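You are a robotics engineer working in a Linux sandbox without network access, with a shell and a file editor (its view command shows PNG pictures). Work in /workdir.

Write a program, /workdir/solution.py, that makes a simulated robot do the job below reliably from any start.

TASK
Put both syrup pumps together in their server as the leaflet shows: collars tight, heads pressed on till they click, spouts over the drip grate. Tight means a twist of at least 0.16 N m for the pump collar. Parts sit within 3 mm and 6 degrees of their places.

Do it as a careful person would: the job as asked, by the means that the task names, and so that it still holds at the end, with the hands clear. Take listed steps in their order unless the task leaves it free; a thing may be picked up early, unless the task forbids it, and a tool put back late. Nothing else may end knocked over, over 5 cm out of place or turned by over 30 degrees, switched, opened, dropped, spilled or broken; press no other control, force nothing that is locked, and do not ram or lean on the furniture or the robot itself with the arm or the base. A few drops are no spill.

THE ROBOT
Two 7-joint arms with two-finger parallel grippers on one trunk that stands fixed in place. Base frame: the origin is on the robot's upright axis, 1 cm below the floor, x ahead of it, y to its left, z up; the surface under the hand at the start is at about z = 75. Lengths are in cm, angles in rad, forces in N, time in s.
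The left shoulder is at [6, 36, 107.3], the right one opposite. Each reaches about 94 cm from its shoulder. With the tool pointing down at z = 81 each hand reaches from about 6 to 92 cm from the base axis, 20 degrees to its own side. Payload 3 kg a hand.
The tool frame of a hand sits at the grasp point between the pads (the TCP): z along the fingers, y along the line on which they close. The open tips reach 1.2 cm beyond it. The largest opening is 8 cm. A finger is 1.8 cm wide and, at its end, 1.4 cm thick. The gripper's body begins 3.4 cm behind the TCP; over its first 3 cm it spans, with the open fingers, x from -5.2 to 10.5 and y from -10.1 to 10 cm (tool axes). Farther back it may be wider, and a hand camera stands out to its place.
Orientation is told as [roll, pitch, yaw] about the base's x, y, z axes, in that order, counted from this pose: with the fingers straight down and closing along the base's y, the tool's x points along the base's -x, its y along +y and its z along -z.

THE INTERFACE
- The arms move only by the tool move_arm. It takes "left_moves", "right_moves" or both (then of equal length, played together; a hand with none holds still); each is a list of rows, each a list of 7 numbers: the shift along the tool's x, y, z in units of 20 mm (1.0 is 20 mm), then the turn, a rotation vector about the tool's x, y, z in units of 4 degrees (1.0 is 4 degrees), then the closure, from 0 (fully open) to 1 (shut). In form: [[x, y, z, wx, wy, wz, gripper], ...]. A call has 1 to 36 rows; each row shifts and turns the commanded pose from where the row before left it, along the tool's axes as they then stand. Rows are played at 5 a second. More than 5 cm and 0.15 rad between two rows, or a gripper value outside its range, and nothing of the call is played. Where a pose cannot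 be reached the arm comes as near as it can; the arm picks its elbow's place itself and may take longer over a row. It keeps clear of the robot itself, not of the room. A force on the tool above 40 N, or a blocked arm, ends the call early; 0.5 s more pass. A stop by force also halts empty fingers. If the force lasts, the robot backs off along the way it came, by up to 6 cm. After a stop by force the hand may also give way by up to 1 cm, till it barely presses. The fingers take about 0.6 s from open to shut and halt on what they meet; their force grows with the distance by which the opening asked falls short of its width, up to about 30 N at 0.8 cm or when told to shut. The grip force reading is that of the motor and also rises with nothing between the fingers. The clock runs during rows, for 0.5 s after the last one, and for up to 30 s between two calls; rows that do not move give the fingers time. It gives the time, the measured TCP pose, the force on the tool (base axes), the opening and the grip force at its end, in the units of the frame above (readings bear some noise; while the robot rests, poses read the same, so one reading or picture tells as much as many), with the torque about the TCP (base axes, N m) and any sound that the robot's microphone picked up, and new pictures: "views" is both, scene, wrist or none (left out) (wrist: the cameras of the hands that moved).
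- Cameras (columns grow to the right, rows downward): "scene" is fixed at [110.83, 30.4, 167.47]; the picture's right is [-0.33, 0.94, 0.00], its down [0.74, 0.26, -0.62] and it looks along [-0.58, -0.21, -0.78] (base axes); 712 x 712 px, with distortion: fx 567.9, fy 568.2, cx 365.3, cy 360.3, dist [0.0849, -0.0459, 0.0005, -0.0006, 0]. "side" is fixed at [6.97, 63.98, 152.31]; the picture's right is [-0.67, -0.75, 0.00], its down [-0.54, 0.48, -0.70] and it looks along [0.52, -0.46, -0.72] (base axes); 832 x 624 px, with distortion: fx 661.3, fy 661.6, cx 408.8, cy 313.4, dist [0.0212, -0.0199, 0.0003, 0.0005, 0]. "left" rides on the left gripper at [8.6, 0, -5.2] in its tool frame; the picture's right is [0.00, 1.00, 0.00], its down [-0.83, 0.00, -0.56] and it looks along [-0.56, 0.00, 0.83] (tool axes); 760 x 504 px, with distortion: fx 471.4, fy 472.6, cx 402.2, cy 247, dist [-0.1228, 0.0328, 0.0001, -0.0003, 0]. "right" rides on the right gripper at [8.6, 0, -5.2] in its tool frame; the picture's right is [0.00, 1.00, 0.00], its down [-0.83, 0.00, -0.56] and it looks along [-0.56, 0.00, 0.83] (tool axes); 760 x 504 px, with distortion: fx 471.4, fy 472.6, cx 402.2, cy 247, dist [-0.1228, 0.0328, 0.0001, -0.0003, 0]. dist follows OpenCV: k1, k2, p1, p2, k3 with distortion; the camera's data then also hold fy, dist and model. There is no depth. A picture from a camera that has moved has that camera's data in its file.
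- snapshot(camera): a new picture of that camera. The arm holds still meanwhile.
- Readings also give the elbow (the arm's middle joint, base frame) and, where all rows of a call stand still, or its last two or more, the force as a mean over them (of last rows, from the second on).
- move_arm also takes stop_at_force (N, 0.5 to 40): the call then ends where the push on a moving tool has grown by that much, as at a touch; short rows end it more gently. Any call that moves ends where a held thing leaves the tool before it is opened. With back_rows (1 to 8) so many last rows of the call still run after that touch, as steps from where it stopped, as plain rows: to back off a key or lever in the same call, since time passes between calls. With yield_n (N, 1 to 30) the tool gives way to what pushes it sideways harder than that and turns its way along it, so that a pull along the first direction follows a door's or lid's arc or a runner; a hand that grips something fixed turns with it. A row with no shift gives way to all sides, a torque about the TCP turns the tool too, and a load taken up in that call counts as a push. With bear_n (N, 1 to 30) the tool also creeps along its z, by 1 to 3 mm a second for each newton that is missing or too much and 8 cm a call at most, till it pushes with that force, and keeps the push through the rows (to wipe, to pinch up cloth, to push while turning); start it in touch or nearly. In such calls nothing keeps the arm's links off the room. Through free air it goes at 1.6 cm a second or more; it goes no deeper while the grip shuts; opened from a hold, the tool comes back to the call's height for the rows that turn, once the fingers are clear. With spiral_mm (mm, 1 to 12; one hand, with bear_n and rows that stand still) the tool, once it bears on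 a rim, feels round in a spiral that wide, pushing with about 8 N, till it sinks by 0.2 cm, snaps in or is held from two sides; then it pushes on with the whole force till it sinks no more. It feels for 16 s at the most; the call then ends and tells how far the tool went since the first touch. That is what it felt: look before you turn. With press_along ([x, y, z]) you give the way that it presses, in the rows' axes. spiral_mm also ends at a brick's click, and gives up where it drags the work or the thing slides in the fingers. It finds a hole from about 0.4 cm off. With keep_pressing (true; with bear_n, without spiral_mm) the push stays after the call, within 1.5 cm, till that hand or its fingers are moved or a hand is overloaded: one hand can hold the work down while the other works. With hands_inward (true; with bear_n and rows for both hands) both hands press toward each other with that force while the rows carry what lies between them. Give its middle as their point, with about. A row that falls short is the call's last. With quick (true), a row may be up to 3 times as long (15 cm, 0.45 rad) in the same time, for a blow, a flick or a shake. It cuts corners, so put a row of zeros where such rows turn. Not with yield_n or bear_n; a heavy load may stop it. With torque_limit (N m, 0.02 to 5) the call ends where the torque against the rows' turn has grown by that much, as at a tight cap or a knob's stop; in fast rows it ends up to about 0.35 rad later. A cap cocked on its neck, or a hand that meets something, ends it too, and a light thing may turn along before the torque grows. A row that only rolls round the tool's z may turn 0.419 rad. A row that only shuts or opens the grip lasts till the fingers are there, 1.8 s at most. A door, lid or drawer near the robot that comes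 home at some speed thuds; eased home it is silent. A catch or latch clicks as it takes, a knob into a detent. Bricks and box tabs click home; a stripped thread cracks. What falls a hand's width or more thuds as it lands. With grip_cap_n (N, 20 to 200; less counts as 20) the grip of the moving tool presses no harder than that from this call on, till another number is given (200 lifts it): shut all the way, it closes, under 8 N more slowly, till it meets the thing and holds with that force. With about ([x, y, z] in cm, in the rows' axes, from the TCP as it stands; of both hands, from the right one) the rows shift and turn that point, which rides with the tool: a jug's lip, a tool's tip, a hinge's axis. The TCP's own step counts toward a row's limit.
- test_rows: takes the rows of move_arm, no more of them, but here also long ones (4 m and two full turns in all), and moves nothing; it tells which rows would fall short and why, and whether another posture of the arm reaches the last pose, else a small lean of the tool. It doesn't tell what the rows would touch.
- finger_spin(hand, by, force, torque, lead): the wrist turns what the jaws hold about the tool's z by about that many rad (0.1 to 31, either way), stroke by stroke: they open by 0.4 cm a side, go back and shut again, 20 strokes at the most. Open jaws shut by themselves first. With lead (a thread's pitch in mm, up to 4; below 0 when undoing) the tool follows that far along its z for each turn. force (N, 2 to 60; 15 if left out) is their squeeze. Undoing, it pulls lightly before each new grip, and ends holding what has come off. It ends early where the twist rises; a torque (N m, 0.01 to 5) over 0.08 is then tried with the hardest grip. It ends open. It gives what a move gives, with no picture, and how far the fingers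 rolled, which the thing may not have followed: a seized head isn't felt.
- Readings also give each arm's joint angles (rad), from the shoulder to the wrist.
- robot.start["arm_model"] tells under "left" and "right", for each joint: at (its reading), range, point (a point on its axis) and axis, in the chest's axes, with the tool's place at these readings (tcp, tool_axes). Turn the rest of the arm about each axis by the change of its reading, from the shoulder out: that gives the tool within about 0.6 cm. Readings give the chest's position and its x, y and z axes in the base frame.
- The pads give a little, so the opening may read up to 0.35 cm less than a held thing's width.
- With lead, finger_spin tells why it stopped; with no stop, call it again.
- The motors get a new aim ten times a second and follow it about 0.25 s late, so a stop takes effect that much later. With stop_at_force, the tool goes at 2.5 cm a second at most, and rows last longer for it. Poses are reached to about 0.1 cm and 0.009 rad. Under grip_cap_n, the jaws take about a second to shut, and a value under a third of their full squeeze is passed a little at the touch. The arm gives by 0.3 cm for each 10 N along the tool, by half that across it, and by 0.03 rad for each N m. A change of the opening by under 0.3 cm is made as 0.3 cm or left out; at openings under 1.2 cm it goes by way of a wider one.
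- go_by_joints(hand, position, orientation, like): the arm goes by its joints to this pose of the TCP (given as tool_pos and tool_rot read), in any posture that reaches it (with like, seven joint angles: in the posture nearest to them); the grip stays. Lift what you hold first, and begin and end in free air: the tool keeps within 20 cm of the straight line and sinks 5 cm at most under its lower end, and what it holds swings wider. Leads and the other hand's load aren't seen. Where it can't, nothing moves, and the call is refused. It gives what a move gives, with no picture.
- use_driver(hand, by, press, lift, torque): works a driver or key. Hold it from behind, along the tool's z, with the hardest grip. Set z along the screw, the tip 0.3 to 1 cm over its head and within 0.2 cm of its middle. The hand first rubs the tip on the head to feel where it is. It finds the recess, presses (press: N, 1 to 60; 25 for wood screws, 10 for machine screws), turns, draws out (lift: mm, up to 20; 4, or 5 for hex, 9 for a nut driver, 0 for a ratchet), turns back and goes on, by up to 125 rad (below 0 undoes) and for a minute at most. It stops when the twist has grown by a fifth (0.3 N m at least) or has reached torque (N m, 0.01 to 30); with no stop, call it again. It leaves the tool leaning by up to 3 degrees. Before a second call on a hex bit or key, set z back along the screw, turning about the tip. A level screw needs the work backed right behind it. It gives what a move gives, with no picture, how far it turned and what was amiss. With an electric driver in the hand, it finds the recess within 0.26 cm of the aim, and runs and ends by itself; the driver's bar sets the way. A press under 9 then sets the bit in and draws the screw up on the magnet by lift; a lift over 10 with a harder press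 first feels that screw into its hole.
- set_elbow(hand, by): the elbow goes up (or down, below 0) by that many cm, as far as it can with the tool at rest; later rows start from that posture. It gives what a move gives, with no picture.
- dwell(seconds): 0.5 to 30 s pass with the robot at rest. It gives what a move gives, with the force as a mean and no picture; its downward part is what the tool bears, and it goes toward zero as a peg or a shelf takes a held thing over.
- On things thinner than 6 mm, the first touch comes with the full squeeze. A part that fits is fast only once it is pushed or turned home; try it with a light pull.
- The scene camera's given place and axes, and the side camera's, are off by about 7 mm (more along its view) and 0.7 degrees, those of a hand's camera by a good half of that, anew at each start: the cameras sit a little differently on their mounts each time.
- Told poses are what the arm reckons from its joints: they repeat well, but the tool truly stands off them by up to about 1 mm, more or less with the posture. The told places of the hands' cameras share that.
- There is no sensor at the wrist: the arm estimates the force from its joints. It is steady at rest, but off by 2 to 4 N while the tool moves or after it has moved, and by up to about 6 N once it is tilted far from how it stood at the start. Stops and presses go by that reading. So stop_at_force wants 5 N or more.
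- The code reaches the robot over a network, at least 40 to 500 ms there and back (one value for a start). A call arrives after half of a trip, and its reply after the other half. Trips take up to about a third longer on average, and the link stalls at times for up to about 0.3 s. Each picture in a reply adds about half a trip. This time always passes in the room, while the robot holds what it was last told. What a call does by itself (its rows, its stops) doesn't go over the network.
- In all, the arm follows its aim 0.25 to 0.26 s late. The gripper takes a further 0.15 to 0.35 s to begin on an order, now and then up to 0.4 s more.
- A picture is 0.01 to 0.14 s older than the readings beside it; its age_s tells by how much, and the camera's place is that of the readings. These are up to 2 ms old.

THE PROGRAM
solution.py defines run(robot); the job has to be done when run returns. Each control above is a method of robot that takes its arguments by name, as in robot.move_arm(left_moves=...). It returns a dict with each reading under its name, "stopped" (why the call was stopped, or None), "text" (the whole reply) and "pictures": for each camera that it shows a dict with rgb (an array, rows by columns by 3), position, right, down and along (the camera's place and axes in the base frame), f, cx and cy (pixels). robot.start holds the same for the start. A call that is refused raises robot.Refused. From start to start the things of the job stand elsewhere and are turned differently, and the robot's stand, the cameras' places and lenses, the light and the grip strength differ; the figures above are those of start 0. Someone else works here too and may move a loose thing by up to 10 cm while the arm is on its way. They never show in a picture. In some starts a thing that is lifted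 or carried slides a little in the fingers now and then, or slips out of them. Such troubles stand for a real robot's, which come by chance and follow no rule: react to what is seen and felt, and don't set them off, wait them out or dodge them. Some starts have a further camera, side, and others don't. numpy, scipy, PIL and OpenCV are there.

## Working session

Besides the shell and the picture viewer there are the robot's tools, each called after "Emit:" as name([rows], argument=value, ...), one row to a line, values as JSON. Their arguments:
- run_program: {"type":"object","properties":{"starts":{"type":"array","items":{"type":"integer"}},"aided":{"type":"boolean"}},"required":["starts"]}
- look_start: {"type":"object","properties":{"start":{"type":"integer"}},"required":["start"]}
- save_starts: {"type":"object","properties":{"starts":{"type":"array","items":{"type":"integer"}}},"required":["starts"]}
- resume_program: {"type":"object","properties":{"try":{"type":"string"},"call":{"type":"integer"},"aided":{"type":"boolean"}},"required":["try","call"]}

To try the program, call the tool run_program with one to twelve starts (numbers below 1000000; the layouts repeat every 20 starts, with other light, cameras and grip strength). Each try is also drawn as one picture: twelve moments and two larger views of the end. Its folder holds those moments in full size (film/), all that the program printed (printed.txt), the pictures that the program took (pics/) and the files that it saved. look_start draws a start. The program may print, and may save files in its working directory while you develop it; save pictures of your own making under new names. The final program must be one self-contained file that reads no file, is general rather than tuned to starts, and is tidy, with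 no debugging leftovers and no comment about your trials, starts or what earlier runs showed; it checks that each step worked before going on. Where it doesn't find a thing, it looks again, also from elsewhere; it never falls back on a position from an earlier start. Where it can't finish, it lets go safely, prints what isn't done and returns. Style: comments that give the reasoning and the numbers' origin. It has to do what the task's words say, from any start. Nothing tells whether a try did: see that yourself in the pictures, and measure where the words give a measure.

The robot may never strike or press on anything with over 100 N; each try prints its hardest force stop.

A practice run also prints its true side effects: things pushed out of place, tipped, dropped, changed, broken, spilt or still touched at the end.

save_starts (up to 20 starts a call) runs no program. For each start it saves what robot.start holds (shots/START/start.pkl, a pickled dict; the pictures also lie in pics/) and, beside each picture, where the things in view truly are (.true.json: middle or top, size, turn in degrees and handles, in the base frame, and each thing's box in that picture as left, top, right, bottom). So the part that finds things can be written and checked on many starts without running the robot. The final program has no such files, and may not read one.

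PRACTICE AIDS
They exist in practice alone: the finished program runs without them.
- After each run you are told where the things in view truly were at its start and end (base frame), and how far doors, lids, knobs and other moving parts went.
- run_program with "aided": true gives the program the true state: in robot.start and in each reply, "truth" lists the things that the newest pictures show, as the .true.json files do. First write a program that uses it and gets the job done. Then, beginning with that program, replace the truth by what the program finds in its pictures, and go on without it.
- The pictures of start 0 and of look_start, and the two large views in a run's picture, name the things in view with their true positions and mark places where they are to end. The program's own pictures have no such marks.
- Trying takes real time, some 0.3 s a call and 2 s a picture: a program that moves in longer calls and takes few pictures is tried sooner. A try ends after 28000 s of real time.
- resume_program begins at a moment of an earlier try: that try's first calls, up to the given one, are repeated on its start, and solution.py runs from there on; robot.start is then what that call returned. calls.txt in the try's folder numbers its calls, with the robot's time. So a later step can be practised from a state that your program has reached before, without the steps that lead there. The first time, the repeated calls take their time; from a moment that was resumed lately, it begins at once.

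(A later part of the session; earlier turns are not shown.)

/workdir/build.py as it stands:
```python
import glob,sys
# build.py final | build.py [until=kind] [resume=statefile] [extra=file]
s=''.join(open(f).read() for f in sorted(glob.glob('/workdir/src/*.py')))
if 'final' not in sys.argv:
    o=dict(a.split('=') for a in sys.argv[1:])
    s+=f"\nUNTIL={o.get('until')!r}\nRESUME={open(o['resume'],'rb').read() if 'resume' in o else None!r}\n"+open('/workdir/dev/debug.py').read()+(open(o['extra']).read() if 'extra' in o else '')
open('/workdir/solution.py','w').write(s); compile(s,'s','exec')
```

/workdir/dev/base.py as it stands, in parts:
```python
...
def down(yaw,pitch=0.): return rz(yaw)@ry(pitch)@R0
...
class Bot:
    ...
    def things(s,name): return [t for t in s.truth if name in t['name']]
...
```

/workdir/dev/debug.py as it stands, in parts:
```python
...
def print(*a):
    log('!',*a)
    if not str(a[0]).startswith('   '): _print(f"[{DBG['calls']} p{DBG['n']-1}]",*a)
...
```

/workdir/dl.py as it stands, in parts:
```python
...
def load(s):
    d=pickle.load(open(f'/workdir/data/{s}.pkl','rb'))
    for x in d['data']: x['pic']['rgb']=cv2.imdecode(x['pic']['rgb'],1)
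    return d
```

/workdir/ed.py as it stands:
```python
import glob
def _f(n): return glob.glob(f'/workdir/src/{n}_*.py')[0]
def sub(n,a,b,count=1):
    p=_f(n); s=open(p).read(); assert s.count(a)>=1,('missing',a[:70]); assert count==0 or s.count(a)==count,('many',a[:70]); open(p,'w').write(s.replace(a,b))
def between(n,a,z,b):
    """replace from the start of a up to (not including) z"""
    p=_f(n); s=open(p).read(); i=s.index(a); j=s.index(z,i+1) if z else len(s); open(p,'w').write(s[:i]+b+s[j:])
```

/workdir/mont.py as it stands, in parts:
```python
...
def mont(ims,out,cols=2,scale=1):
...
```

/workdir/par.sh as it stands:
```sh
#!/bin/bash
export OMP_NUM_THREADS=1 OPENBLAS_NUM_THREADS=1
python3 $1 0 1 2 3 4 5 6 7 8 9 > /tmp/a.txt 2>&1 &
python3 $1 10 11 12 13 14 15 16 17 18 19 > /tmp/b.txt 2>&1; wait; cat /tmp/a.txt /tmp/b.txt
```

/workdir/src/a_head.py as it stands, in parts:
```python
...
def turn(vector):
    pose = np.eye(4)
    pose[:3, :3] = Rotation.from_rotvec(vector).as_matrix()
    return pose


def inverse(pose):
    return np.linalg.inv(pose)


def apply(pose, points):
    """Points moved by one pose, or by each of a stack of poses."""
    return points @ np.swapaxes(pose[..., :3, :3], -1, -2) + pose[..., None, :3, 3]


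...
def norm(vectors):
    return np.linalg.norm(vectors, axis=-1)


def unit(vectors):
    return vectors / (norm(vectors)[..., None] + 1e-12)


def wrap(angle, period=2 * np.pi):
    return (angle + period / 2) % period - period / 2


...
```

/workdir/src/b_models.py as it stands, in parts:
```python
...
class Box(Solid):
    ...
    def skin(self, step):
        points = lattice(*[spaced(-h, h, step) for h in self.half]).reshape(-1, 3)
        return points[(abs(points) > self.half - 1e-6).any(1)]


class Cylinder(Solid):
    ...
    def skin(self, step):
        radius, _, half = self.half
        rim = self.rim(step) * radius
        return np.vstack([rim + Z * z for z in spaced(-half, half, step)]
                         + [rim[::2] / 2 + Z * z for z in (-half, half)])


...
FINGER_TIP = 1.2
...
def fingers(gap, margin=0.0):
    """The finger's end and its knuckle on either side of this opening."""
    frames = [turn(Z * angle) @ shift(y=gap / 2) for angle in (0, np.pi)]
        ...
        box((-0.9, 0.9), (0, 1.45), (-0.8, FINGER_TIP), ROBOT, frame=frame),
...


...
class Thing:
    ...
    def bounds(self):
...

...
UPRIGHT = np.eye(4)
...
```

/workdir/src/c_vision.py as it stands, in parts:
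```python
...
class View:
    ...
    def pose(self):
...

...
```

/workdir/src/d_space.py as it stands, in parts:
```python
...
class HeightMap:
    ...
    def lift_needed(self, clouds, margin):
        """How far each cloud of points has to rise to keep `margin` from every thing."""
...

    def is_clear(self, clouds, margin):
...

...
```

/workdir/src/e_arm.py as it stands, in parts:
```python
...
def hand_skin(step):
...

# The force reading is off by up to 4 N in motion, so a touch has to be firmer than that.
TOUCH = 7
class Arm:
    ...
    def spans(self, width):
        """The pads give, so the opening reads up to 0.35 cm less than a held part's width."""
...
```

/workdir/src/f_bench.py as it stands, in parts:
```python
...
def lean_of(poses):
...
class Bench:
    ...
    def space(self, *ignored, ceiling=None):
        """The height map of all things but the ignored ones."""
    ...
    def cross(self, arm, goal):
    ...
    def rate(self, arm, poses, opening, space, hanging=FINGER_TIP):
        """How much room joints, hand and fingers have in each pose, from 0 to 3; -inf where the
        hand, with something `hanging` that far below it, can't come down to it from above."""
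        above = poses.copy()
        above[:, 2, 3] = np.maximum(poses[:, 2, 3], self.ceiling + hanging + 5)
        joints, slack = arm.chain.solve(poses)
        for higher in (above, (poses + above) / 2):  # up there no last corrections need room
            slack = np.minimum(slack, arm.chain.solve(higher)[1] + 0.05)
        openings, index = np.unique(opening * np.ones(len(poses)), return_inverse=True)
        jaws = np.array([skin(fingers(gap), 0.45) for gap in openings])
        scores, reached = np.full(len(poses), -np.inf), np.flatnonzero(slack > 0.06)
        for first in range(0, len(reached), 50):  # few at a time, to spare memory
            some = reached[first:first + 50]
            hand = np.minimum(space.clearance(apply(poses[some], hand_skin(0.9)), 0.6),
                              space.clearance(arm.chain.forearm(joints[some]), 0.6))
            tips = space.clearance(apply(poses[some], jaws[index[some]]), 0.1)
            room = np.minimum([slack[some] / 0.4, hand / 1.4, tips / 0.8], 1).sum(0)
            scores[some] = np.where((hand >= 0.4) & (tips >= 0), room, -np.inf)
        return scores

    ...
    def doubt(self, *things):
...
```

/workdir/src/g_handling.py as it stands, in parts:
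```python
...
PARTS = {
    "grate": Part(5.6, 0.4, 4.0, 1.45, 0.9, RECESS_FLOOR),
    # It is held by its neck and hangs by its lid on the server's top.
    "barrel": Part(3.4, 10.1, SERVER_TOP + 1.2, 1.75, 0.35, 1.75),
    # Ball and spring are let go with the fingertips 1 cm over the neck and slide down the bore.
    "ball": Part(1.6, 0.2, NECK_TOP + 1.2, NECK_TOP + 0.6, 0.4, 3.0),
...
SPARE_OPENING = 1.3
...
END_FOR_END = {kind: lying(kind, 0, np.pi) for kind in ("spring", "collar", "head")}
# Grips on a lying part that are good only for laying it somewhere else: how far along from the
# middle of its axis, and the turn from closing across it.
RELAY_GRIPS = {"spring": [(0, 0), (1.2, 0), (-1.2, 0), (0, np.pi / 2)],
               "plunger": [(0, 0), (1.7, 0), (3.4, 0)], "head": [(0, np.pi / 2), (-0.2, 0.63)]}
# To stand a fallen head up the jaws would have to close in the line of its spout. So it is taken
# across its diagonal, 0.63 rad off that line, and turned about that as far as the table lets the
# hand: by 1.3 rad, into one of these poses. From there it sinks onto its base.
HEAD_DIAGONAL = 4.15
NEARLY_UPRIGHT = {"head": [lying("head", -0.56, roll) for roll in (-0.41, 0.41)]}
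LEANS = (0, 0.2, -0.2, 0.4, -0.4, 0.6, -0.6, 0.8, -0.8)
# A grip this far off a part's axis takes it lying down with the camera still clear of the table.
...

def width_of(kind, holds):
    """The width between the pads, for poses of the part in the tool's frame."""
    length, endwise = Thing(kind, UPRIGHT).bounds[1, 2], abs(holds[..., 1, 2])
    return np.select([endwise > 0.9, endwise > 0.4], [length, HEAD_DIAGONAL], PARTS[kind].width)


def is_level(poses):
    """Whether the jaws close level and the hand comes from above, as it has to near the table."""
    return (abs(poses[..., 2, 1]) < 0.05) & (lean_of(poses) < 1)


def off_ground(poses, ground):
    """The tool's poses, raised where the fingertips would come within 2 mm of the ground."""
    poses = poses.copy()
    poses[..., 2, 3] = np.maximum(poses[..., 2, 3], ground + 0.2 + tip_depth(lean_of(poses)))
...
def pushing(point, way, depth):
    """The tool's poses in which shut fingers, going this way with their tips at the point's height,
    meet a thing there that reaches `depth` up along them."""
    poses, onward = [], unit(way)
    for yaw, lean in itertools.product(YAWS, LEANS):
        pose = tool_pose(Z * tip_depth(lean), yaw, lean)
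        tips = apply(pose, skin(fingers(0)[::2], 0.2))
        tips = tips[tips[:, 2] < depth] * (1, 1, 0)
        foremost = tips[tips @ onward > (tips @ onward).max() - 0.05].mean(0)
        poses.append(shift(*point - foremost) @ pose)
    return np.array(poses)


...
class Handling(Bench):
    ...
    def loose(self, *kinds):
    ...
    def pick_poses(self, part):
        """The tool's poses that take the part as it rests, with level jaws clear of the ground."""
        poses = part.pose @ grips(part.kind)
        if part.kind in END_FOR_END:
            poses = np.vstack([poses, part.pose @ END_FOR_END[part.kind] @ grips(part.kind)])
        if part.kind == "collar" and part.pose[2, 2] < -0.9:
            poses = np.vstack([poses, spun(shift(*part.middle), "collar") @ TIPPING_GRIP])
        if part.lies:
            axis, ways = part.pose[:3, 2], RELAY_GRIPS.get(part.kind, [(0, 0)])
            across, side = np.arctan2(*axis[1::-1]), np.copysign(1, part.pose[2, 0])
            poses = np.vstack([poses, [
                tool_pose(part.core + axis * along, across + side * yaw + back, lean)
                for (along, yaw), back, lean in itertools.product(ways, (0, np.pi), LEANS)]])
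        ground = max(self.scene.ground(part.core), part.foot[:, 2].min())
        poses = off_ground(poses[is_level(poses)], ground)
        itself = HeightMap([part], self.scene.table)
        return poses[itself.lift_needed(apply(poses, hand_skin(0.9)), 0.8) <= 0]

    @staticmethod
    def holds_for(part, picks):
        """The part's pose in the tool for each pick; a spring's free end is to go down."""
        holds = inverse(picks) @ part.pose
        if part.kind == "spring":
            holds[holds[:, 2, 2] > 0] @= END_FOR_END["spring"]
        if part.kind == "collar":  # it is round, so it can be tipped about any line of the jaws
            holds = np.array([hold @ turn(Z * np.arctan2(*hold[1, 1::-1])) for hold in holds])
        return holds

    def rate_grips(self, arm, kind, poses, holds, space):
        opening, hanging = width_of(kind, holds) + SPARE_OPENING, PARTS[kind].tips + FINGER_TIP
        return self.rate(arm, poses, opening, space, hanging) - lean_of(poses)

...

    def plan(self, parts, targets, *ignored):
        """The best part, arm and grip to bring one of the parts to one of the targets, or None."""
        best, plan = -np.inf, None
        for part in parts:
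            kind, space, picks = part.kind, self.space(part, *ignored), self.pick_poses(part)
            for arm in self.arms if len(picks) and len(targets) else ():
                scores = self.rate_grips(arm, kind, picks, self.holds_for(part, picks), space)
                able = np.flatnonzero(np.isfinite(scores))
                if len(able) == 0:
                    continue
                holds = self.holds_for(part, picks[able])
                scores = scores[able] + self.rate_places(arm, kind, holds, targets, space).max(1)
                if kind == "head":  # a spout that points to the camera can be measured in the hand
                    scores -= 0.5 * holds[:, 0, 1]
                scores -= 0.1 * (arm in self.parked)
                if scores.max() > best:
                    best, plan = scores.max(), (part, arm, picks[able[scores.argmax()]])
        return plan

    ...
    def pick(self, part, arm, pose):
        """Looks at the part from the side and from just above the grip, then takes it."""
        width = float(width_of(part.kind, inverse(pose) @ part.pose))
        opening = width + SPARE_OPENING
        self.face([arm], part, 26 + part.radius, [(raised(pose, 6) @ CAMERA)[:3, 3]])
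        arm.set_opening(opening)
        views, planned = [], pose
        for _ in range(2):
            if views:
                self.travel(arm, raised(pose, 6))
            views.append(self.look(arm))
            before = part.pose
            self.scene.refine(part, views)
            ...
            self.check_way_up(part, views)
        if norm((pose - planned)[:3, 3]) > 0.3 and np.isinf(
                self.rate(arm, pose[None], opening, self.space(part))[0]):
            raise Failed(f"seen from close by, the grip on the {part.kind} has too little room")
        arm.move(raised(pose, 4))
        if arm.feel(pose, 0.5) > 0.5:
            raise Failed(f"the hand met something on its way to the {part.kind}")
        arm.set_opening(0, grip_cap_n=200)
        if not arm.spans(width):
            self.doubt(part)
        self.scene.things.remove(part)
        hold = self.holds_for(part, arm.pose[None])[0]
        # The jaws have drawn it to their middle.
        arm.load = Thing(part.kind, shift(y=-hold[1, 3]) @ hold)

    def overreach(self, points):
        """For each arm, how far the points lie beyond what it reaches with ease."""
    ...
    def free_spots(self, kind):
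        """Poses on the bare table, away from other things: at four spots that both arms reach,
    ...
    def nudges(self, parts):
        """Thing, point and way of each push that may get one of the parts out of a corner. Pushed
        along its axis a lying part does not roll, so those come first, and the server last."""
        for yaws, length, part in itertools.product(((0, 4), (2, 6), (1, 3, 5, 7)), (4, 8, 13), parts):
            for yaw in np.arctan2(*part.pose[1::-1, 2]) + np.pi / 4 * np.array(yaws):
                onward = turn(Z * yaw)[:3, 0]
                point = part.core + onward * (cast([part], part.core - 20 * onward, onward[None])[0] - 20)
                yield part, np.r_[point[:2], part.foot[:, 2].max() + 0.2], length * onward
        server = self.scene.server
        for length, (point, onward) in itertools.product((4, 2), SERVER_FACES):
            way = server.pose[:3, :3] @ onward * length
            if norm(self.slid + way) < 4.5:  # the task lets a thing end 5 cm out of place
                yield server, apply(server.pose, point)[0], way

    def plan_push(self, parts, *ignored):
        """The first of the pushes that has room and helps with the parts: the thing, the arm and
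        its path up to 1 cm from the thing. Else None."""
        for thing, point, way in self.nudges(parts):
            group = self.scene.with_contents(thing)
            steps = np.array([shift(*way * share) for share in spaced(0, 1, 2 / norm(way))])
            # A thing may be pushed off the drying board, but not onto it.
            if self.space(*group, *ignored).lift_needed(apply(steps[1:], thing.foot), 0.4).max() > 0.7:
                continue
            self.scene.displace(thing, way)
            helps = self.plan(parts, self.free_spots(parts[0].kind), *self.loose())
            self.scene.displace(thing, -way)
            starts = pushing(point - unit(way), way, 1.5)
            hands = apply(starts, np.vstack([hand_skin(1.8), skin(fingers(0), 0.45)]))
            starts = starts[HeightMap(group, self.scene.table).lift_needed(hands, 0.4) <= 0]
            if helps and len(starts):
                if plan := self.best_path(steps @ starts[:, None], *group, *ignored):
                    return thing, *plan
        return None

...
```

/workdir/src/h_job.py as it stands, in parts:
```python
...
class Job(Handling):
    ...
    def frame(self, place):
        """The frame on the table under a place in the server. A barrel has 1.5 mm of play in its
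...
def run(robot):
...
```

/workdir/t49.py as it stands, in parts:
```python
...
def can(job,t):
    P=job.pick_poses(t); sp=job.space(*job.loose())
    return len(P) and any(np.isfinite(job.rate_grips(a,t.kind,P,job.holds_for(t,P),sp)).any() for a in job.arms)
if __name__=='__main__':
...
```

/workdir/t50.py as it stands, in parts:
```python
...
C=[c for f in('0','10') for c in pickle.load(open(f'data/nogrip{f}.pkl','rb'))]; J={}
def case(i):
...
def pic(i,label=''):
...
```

View /workdir/v/a.png

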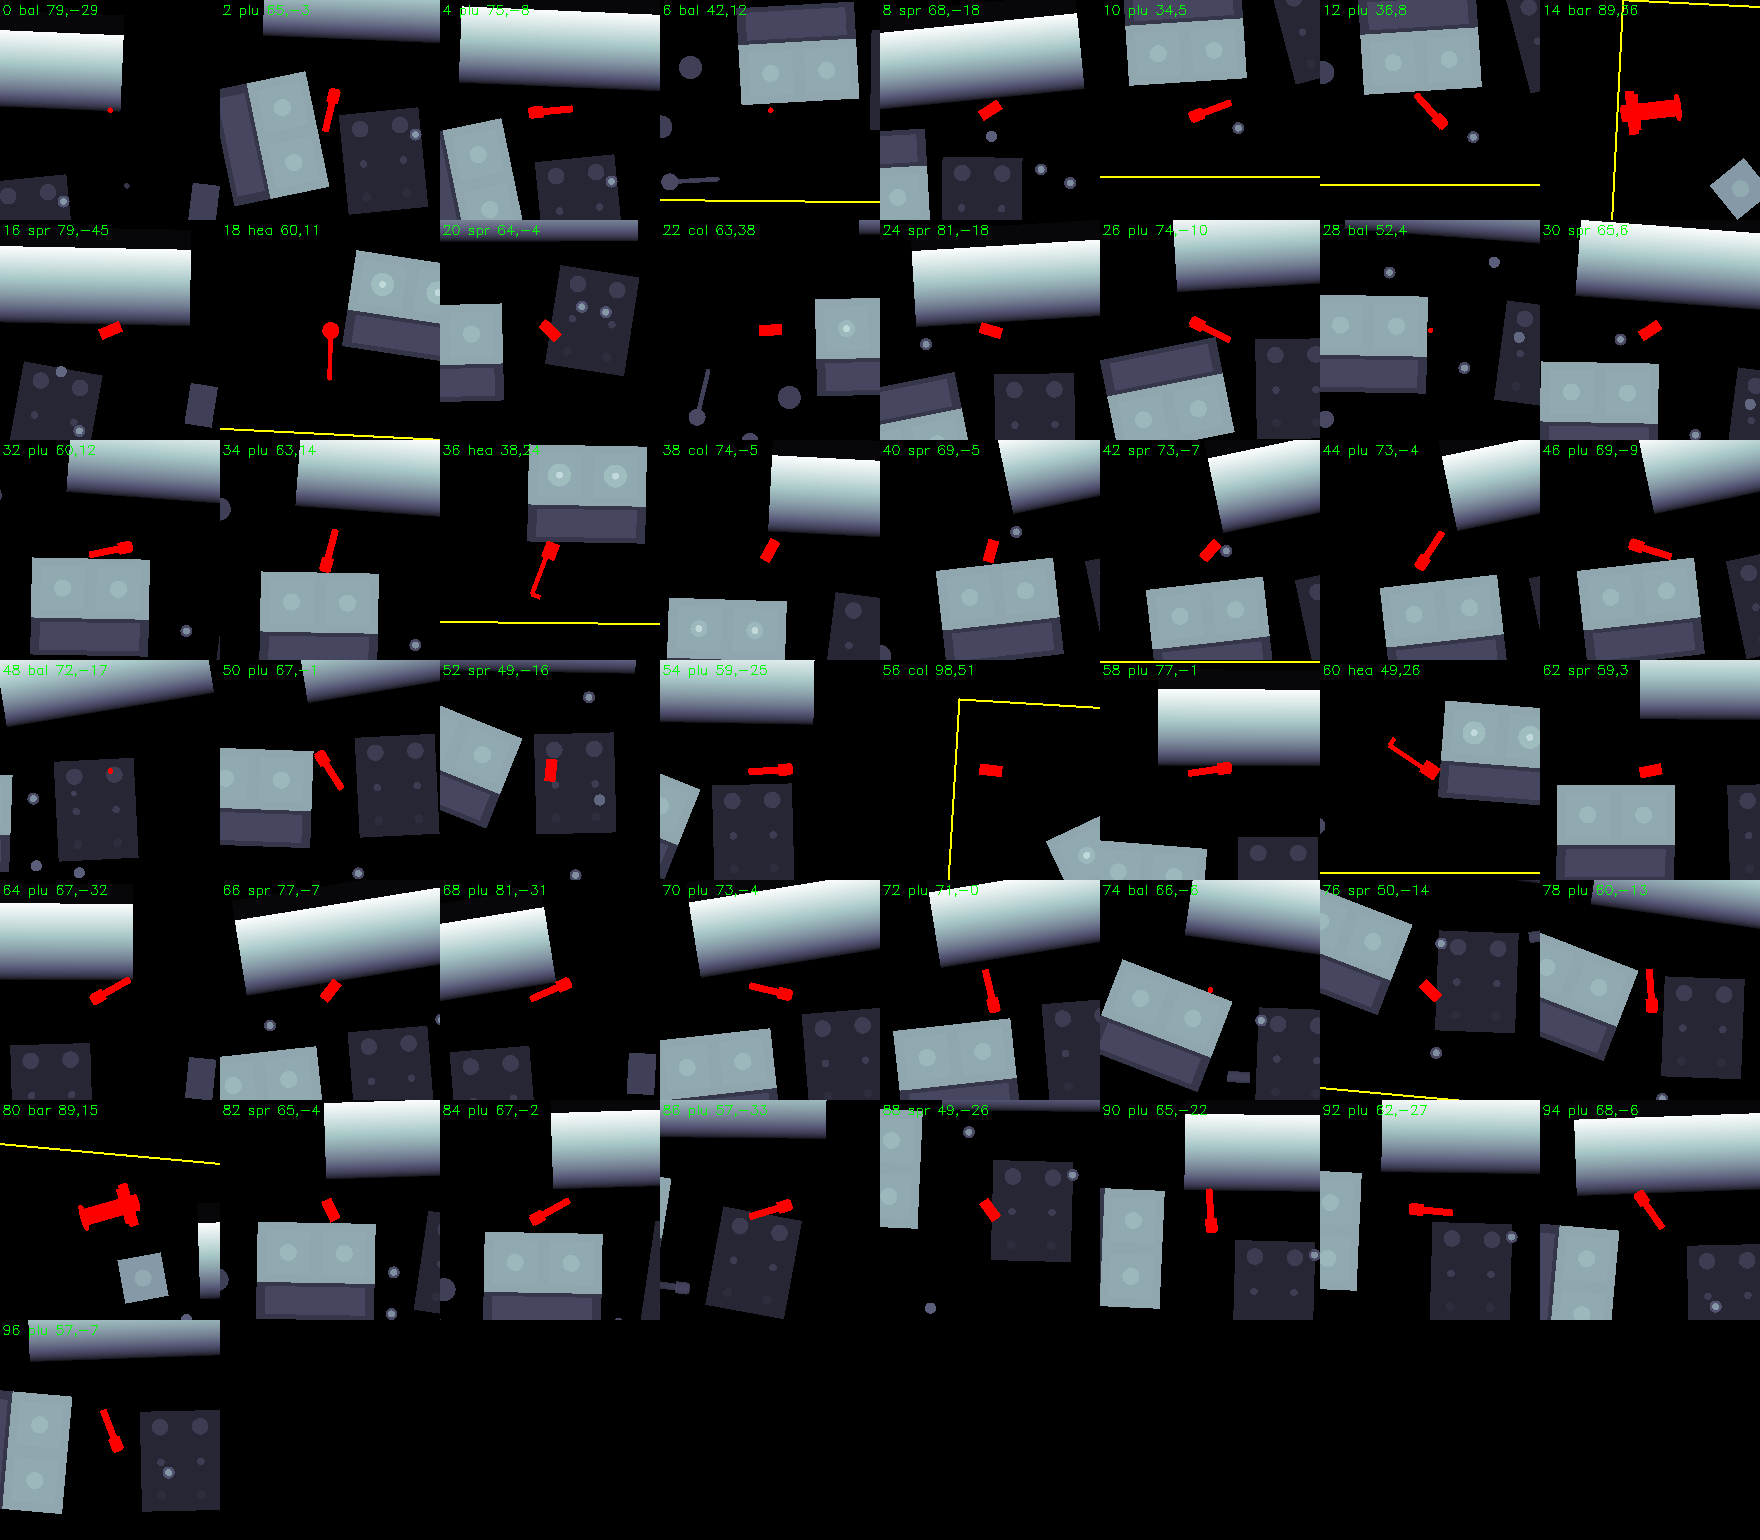

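```bash
cd /workdir && cat > e6.py <<'EOF'
from ed import *
between('g','# Grips on a lying part that are good only','# To stand a fallen head up','''# Grips on a lying part that are good only for laying it somewhere else: how far along from the
# middle of its axis, and the turn from closing across it. The hand is 21 cm wide, so near a wall it
# has to take a spring or plunger askew; the closing jaws swivel these into line.
RELAY_GRIPS = {"spring": [*itertools.product((0, 1.2, -1.2), [0]),
                          *itertools.product([0], (0.35, -0.35, 0.7, -0.7, 1.2, -1.2, np.pi / 2))],
               "plunger": [*itertools.product((0, 1.5), np.arange(-3, 4) * 0.35),
                           *itertools.product([3.1], (0, 0.35, -0.35))],
               "head": [(0, np.pi / 2), (-0.2, 0.63)]}
SWIVEL_PERIODS = {"spring": np.pi / 2, "plunger": np.pi}
''')
sub('g','HEAD_DIAGONAL = 4.15\n','')
between('g','def width_of(','def is_level(','''def width_of(kind, holds):
    """The width between the pads, for poses of the part in the tool's frame. Of a long part that
    lies askew only the 3 cm count that a leaning finger may cover."""
    width, length = PARTS[kind].width, Thing(kind, UPRIGHT).bounds[1, 2]
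    skew = np.arcsin(abs(holds[..., 1, 2]).clip(0, 1))
    return np.minimum(width * np.cos(skew) + length * np.sin(skew),
                      width / np.cos(skew) + 3 * np.tan(skew))


def opening_for(kind, holds):
    return np.minimum(width_of(kind, holds) + SPARE_OPENING, 8.0).round(2)


''')
sub('g','''        return poses[itself.lift_needed(apply(poses, hand_skin(0.9)), 0.8) <= 0]
''','''        astride = [itself.is_clear(apply(pose, skin(fingers(opening), 0.45)), 0) for pose, opening
                   in zip(poses, opening_for(part.kind, inverse(poses) @ part.pose))]
        return poses[(itself.lift_needed(apply(poses, hand_skin(0.9)), 0.8) <= 0) & np.array(astride, bool)]
''')
sub('g','''        """The part's pose in the tool for each pick; a spring's free end is to go down."""
        holds = inverse(picks) @ part.pose
''','''        """The part's pose in the shut jaws for each pick; a spring's free end is to go down."""
        holds = inverse(picks) @ part.pose
        if part.lies and part.kind in SWIVEL_PERIODS:
            skews = np.arctan2(picks[:, 0, 1], -picks[:, 1, 1]) - np.arctan2(*part.pose[1::-1, 2])
            skews = wrap(skews, SWIVEL_PERIODS[part.kind])
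            holds = [turn(pick[2, :3] * skew) for pick, skew in zip(picks, skews)] @ holds
''')
sub('g','''        opening, hanging = width_of(kind, holds) + SPARE_OPENING, PARTS[kind].tips + FINGER_TIP
        return self.rate(arm, poses, opening, space, hanging) - lean_of(poses)''','''        hanging = PARTS[kind].tips + FINGER_TIP
        return self.rate(arm, poses, opening_for(kind, holds), space, hanging) - lean_of(poses)

    def rate_picks(self, arm, part, picks, space):
        scores = self.rate_grips(arm, part.kind, picks, inverse(picks) @ part.pose, space)
        swivelled = picks @ self.holds_for(part, picks)
        swivel = norm(np.cross(swivelled[:, :3, 2], part.pose[:3, 2]))
        hindered = space.lift_needed(apply(swivelled, skin(part.solids, 0.9)), 0) > 0.5
        return np.where(hindered & (swivel > 0.1), -np.inf, scores - 2 * swivel)''')
sub('g','scores = self.rate_grips(arm, kind, picks, self.holds_for(part, picks), space)','scores = self.rate_picks(arm, part, picks, space)')
sub('g','''        width = float(width_of(part.kind, inverse(pose) @ part.pose))
        opening = width + SPARE_OPENING
''','''        opening = float(opening_for(part.kind, inverse(pose) @ part.pose))
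''')
sub('g','''        if not arm.spans(width):
            self.doubt(part)
        self.scene.things.remove(part)
        hold = self.holds_for(part, arm.pose[None])[0]
''','''        hold = self.holds_for(part, arm.pose[None])[0]
        if not arm.spans(width_of(part.kind, hold)):
            self.doubt(part)
        self.scene.things.remove(part)
''')
sub('g','(4, 8, 13)','(4, 8, 13, 20)')
EOF
python3 e6.py; sed -i 's/job.rate_grips(a,t.kind,P,job.holds_for(t,P),sp)/job.rate_picks(a,t,P,sp)/' t49.py; cat > t51.py <<'EOF'
from t50 import *
R={}
for i in range(int(sys.argv[1])//10,len(C),2):
    job,sc,p=case(i); t0=time.time()
    if can(job,p): R[i]='grip'; continue
    pl=job.plan_push([p],*[q for q in job.loose() if q is not p]); R[i]=('slide' if pl[0] is not p else 'nudge') if pl else 'none'
    print(i,p.kind,R[i],pl and (pl[2][-1]-pl[2][0])[:2,3],round(time.time()-t0))
pickle.dump(R,open(f'data/res{sys.argv[1]}.pkl','wb'))
EOF
cat > t52.py <<'EOF'
from t50 import *
import collections
R={k:v for f in('0','10') for k,v in pickle.load(open(f'data/res{f}.pkl','rb')).items()}; print(sorted(collections.Counter((C[i][1],v) for i,v in R.items()).items()))
mont([pic(i) for i in sorted(R) if R[i]=='none'],'v/a.png',8,1)
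EOF
time ./par.sh t51.py | cut -c1-50 | paste - - - ; python3 t52.py
```

```text
Still running in the background as job /tmp/bash_jobs.1000/02bc3380cac6 (pid 11243).
```

View /workdir/v/a.png

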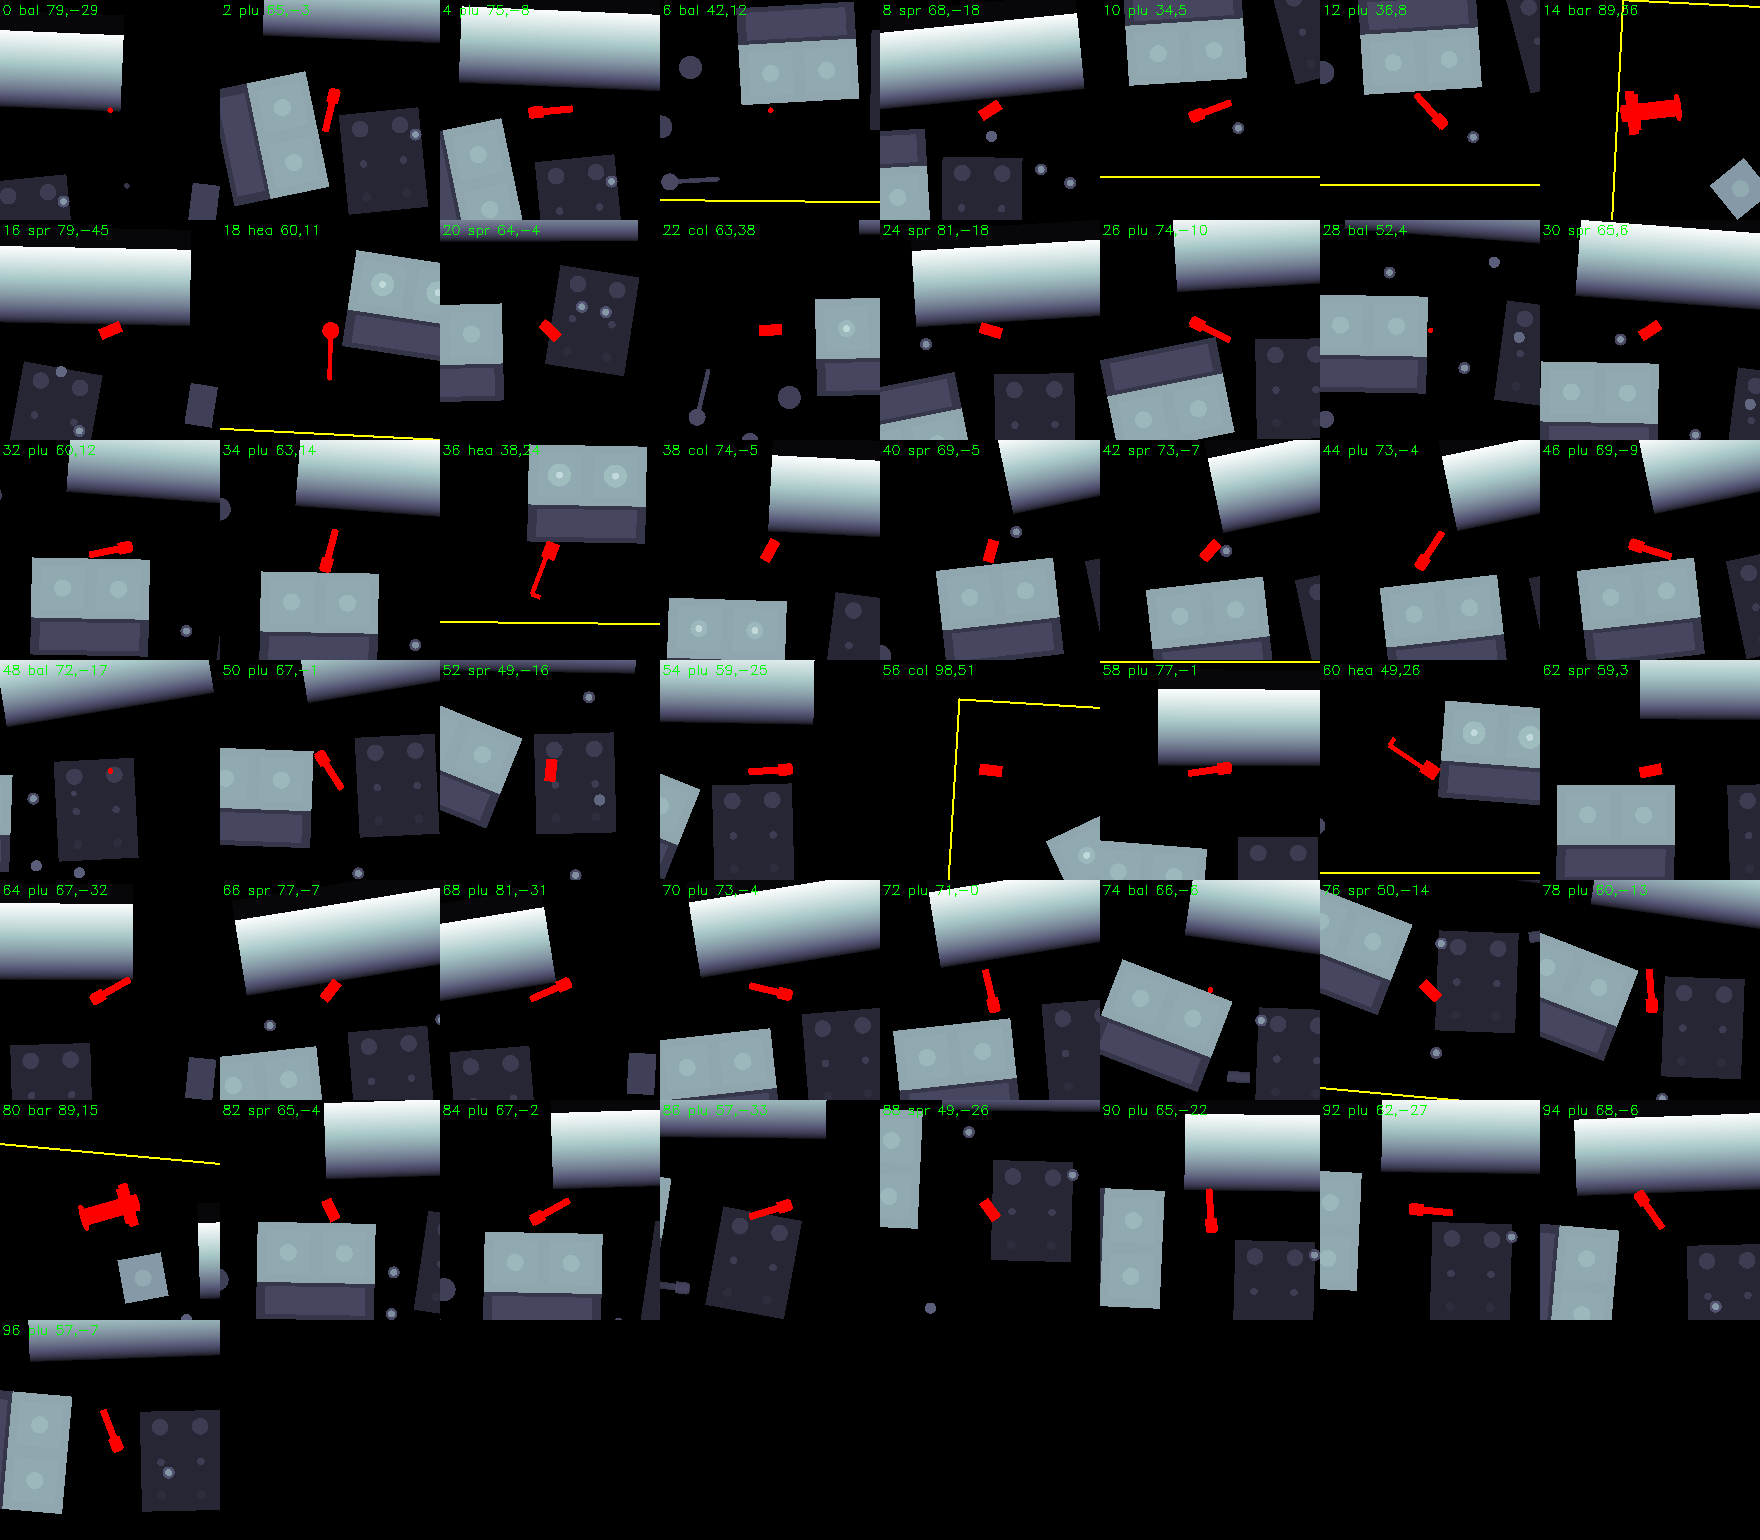

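```bash
cd /workdir && kill -- -$(cat /tmp/bash_jobs.1000/02bc3380cac6/pid); cat > e7.py <<'EOF'
from ed import *
sub('g','''            helps = self.plan(parts, self.free_spots(parts[0].kind), *self.loose())
''','''            helps = any(self.can_be_taken(part) for part in parts)
''')
sub('g','''    def plan(self, parts, targets''','''    def can_be_taken(self, part):
        picks, space = self.pick_poses(part), self.space(*self.loose())
        return any(np.isfinite(self.rate_picks(arm, part, picks, space)).any()
                   for arm in self.arms if len(picks))

    def plan(self, parts, targets''')
EOF
python3 e7.py; cat > t53.py <<'EOF'
from t50 import *
import cProfile,pstats
job,sc,p=case(32); cProfile.run('print(job.plan_push([p]))','/tmp/prof'); pstats.Stats('/tmp/prof').sort_stats('cumtime').print_stats(22)
EOF
OMP_NUM_THREADS=1 python3 t53.py | cut -c1-130 | grep -v "^$" | tail -26
```

```text
         8751783 function calls (8602592 primitive calls) in 14.658 seconds
   Ordered by: cumulative time
   List reduced from 252 to 22 due to restriction <22>
   ncalls  tottime  percall  cumtime  percall filename:lineno(function)
        1    0.000    0.000   14.658   14.658 {built-in method builtins.exec}
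        1    0.001    0.001   14.658   14.658 <string>:1(<module>)
        1    0.006    0.006   14.656   14.656 <string>:1737(plan_push)
239545/90354    0.173    0.000    7.440    0.000 {built-in method builtins.any}
       26    0.000    0.000    7.329    0.282 <string>:1747(<genexpr>)
       13    0.000    0.000    7.329    0.564 <string>:1551(can_be_taken)
       27    0.025    0.001    5.770    0.214 <string>:1272(rate)
       13    0.037    0.003    4.382    0.337 <string>:1487(pick_poses)
     6928    0.119    0.000    3.559    0.001 <string>:292(fingers)
    79829    0.194    0.000    3.528    0.000 <string>:103(lattice)
       81    0.322    0.004    3.495    0.043 <string>:988(solve)
        3    0.000    0.000    3.332    1.111 <string>:1713(best_path)
       34    0.000    0.000    2.641    0.078 <string>:1553(<genexpr>)
       21    0.004    0.000    2.640    0.126 <string>:1525(rate_picks)
       13    0.109    0.008    2.612    0.201 <string>:1462(pushing)
    55631    0.122    0.000    2.604    0.000 <string>:121(__init__)
     7040    0.031    0.000    2.532    0.000 <string>:343(skin)
       21    0.000    0.000    2.525    0.120 <string>:1521(rate_grips)
    22358    0.289    0.000    2.245    0.000 <string>:165(skin)
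     7830    0.110    0.000    2.223    0.000 <string>:915(lift_needed)
     7830    0.356    0.000    2.074    0.000 <string>:907(height)
```

```bash
cd /workdir && cat > e8.py <<'EOF'
from ed import *
sub('e','''# The force reading is off''','''@cache
def finger_skin(opening):
    return skin(fingers(opening), 0.45)


# The force reading is off''')
sub('f','skin(fingers(gap), 0.45) for gap','finger_skin(gap) for gap')
sub('g','skin(fingers(opening), 0.45)','finger_skin(opening)')
sub('g','skin(fingers(0), 0.45)','finger_skin(0)')
sub('g','''    poses, onward = [], unit(way)
''','''    poses, onward, ends = [], unit(way), skin(fingers(0)[::2], 0.2)
''')
sub('g','tips = apply(pose, skin(fingers(0)[::2], 0.2))','tips = apply(pose, ends)')
EOF
python3 e8.py; time timeout 560 ./par.sh t51.py | cut -c1-50 | paste - - - ; python3 t52.py
```

```text
0 ball none None 18	2 plunger none None 5	6 ball nudge [0. 8.] 7
12 plunger nudge [-0.4  -7.99] 12	14 barrel none None 5	18 head nudge [-4.  0.] 1
20 spring none None 3	22 collar nudge [7.99 0.37] 1	26 plunger nudge [1.79 3.58] 1
28 ball slide [0.08 4.  ] 17	30 spring slide [-4.    0.08] 9	32 plunger slide [-4.    0.08] 10
34 plunger slide [-4.    0.08] 6	36 head slide [ 4.   -0.08] 11	38 collar none None 6
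40 spring slide [-3.97 -0.45] 9	42 spring slide [-3.97 -0.45] 11	46 plunger slide [-3.97 -0.45] 8
48 ball none None 11	50 plunger slide [0.14 4.  ] 4	52 spring nudge [0.41 3.98] 1
54 plunger nudge [ 0.25 -3.99] 1	56 collar none None 6	58 plunger none None 11
60 head nudge [7.85 1.55] 5	62 spring slide [-4.    0.02] 11	64 plunger none None 13
66 spring none None 7	68 plunger nudge [-3.21  7.33] 2	74 ball slide [-3.73  1.44] 12
76 spring none None 8	78 plunger nudge [7.98 0.58] 2	80 barrel none None 6
82 spring slide [-4.    0.07] 7	84 plunger slide [-4.    0.07] 6	86 plunger none None 7
88 spring none None 4	90 plunger slide [0.18 4.  ] 8	5 plunger none None 9
7 spring none None 3	9 plunger nudge [  0.8  -12.98] 2	11 plunger slide [3.99 0.26] 16
13 collar nudge [-12.65  -3.  ] 8	15 spring none None 9	17 spring none None 6
19 barrel slide [-4.  -0.1] 3	21 plunger none None 11	23 spring none None 9
27 barrel nudge [-3.89 -0.93] 1	29 ball slide [0.08 4.  ] 17	31 plunger none None 4
33 plunger slide [-4.    0.08] 12	35 plunger slide [-4.    0.08] 5	37 collar nudge [-3.91  0.83] 5
43 spring none None 11	47 plunger slide [-3.97 -0.45] 5	51 ball none None 6
55 head slide [ 3.71 -1.49] 10	57 ball none None 12	59 collar none None 8
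61 spring none None 7	65 plunger nudge [  0.68 -12.98] 6	69 plunger nudge [ 3.95 -0.66] 1
71 plunger slide [-3.98 -0.44] 4	75 ball slide [-3.73  1.44] 16	77 spring none None 4
79 plunger slide [1.44 3.73] 3	81 spring slide [-4.    0.07] 8	83 spring slide [-4.    0.07] 9
85 spring none None 4	87 plunger none None 10	89 plunger nudge [-1.84 -3.55] 1
91 plunger none None 8	95 plunger slide [0.35 3.98] 4	
[(('ball', 'none'), 4), (('ball', 'nudge'), 1), (('ball', 'slide'), 4), (('barrel', 'none'), 2), (('barrel', 'nudge'), 1), (('barrel', 'slide'), 1), (('collar', 'none'), 3), (('collar', 'nudge'), 3), (('head', 'nudge'), 2), (('head', 'slide'), 2), (('plunger', 'grip'), 14), (('plunger', 'none'), 9), (('plunger', 'nudge'), 9), (('plunger', 'slide'), 13), (('spring', 'grip'), 9), (('spring', 'none'), 12), (('spring', 'nudge'), 1), (('spring', 'slide'), 7)]
real	4m43.663s
user	8m12.886s
sys	0m2.953s
```

View /workdir/v/a.png

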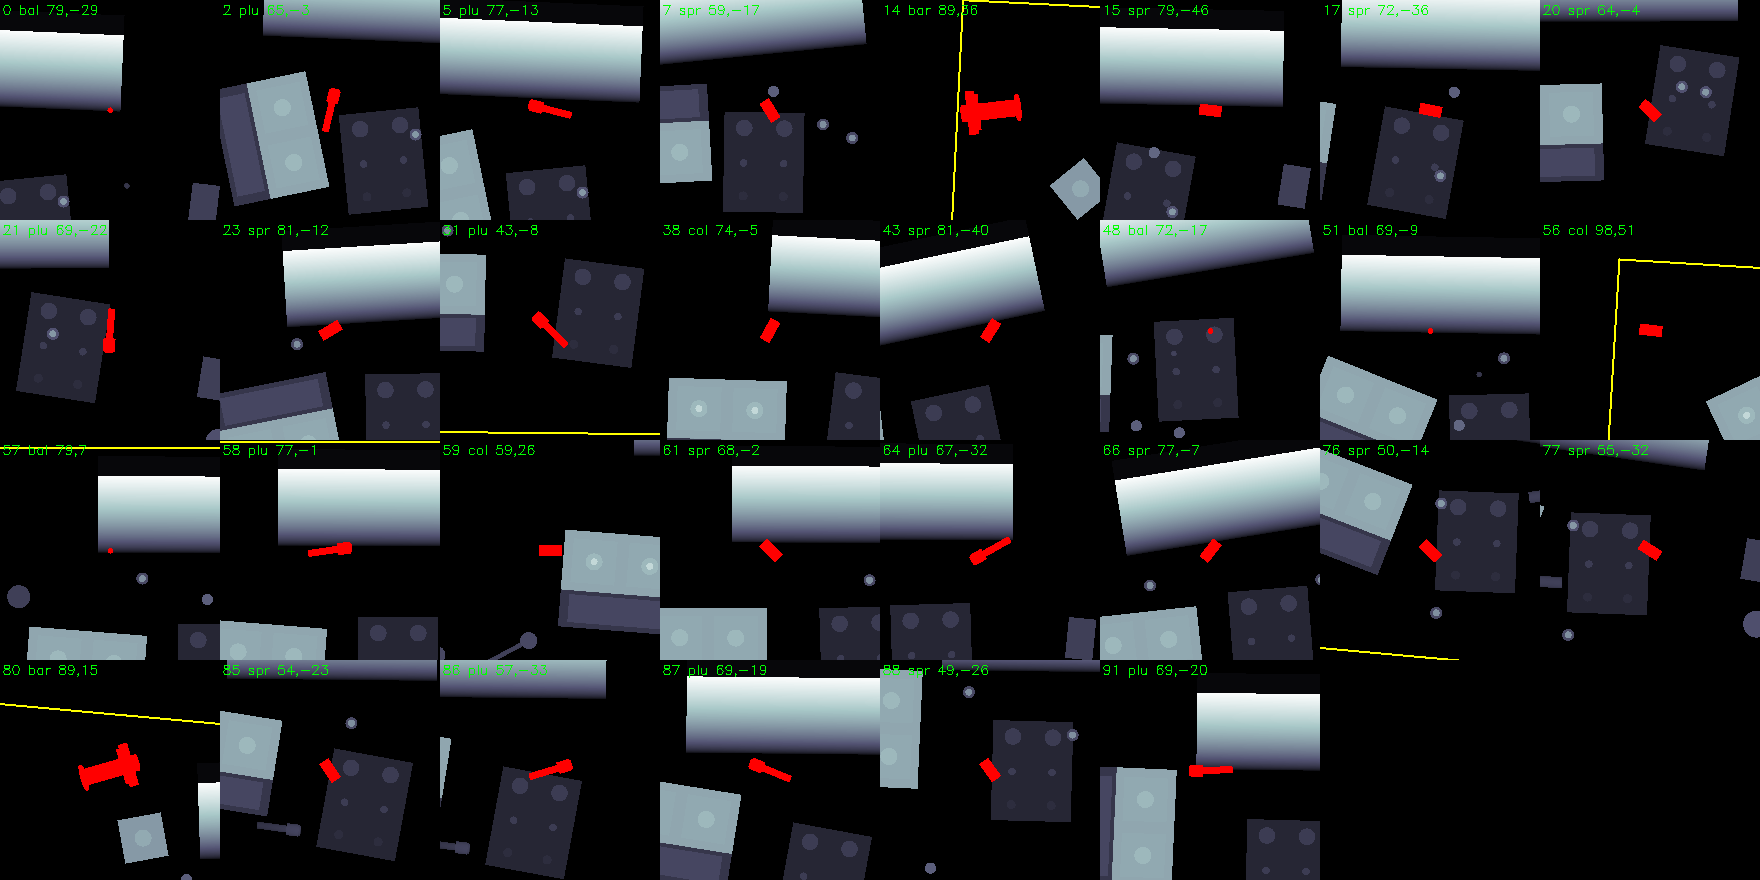

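```bash
cd /workdir && export OMP_NUM_THREADS=1; (python3 t10.py 2 17 > /tmp/a.txt 2>&1 & python3 t10.py 5 15 >/tmp/b.txt 2>&1; wait; cat /tmp/a.txt /tmp/b.txt | cut -c1-250); python3 build.py extra=dev/x9.py
```

```text
grate: the grate was put down to be taken anew
Both pumps are put together.
2 graR0.0 graR0.2 barL0.0 barL0.0 balL0.2 balR0.0 sprL0.0 sprL0.4 pluR0.0 pluR0.0 colL0.0 [l18] colR0.0 [r15] heaL0.4 heaL0.6 368 calls 42 s
plunger: the plunger was put down to be taken anew
Both pumps are put together.
17 graL0.2 barL0.0 barL0.0 balL0.0 balR0.6 sprR0.4 sprL0.4 pluR0.0 pluL0.0 pluL0.9 colR0.0 [l15] colR0.0 [l15] heaR0.0 heaL0.2 379 calls 43 s
Both pumps are put together.
5 graR0.4 barL0.0 barL0.0 balL0.0 balL0.0 sprR0.0 sprR0.2 pluR0.2 pluR0.2 colL0.0 [r15] colL0.2 [r18] heaR0.0 heaL0.2 359 calls 36 s
Both pumps are put together.
15 barL0.0 graR0.2 barL0.0 barR0.0 balR0.4 balL0.6 sprR0.4 pluL0.0 sprR0.8 pluR0.0 pluR0.0 colL0.0 [l14] colL0.2 [l17] heaR0.2 heaL0.2 398 calls 52 s
```

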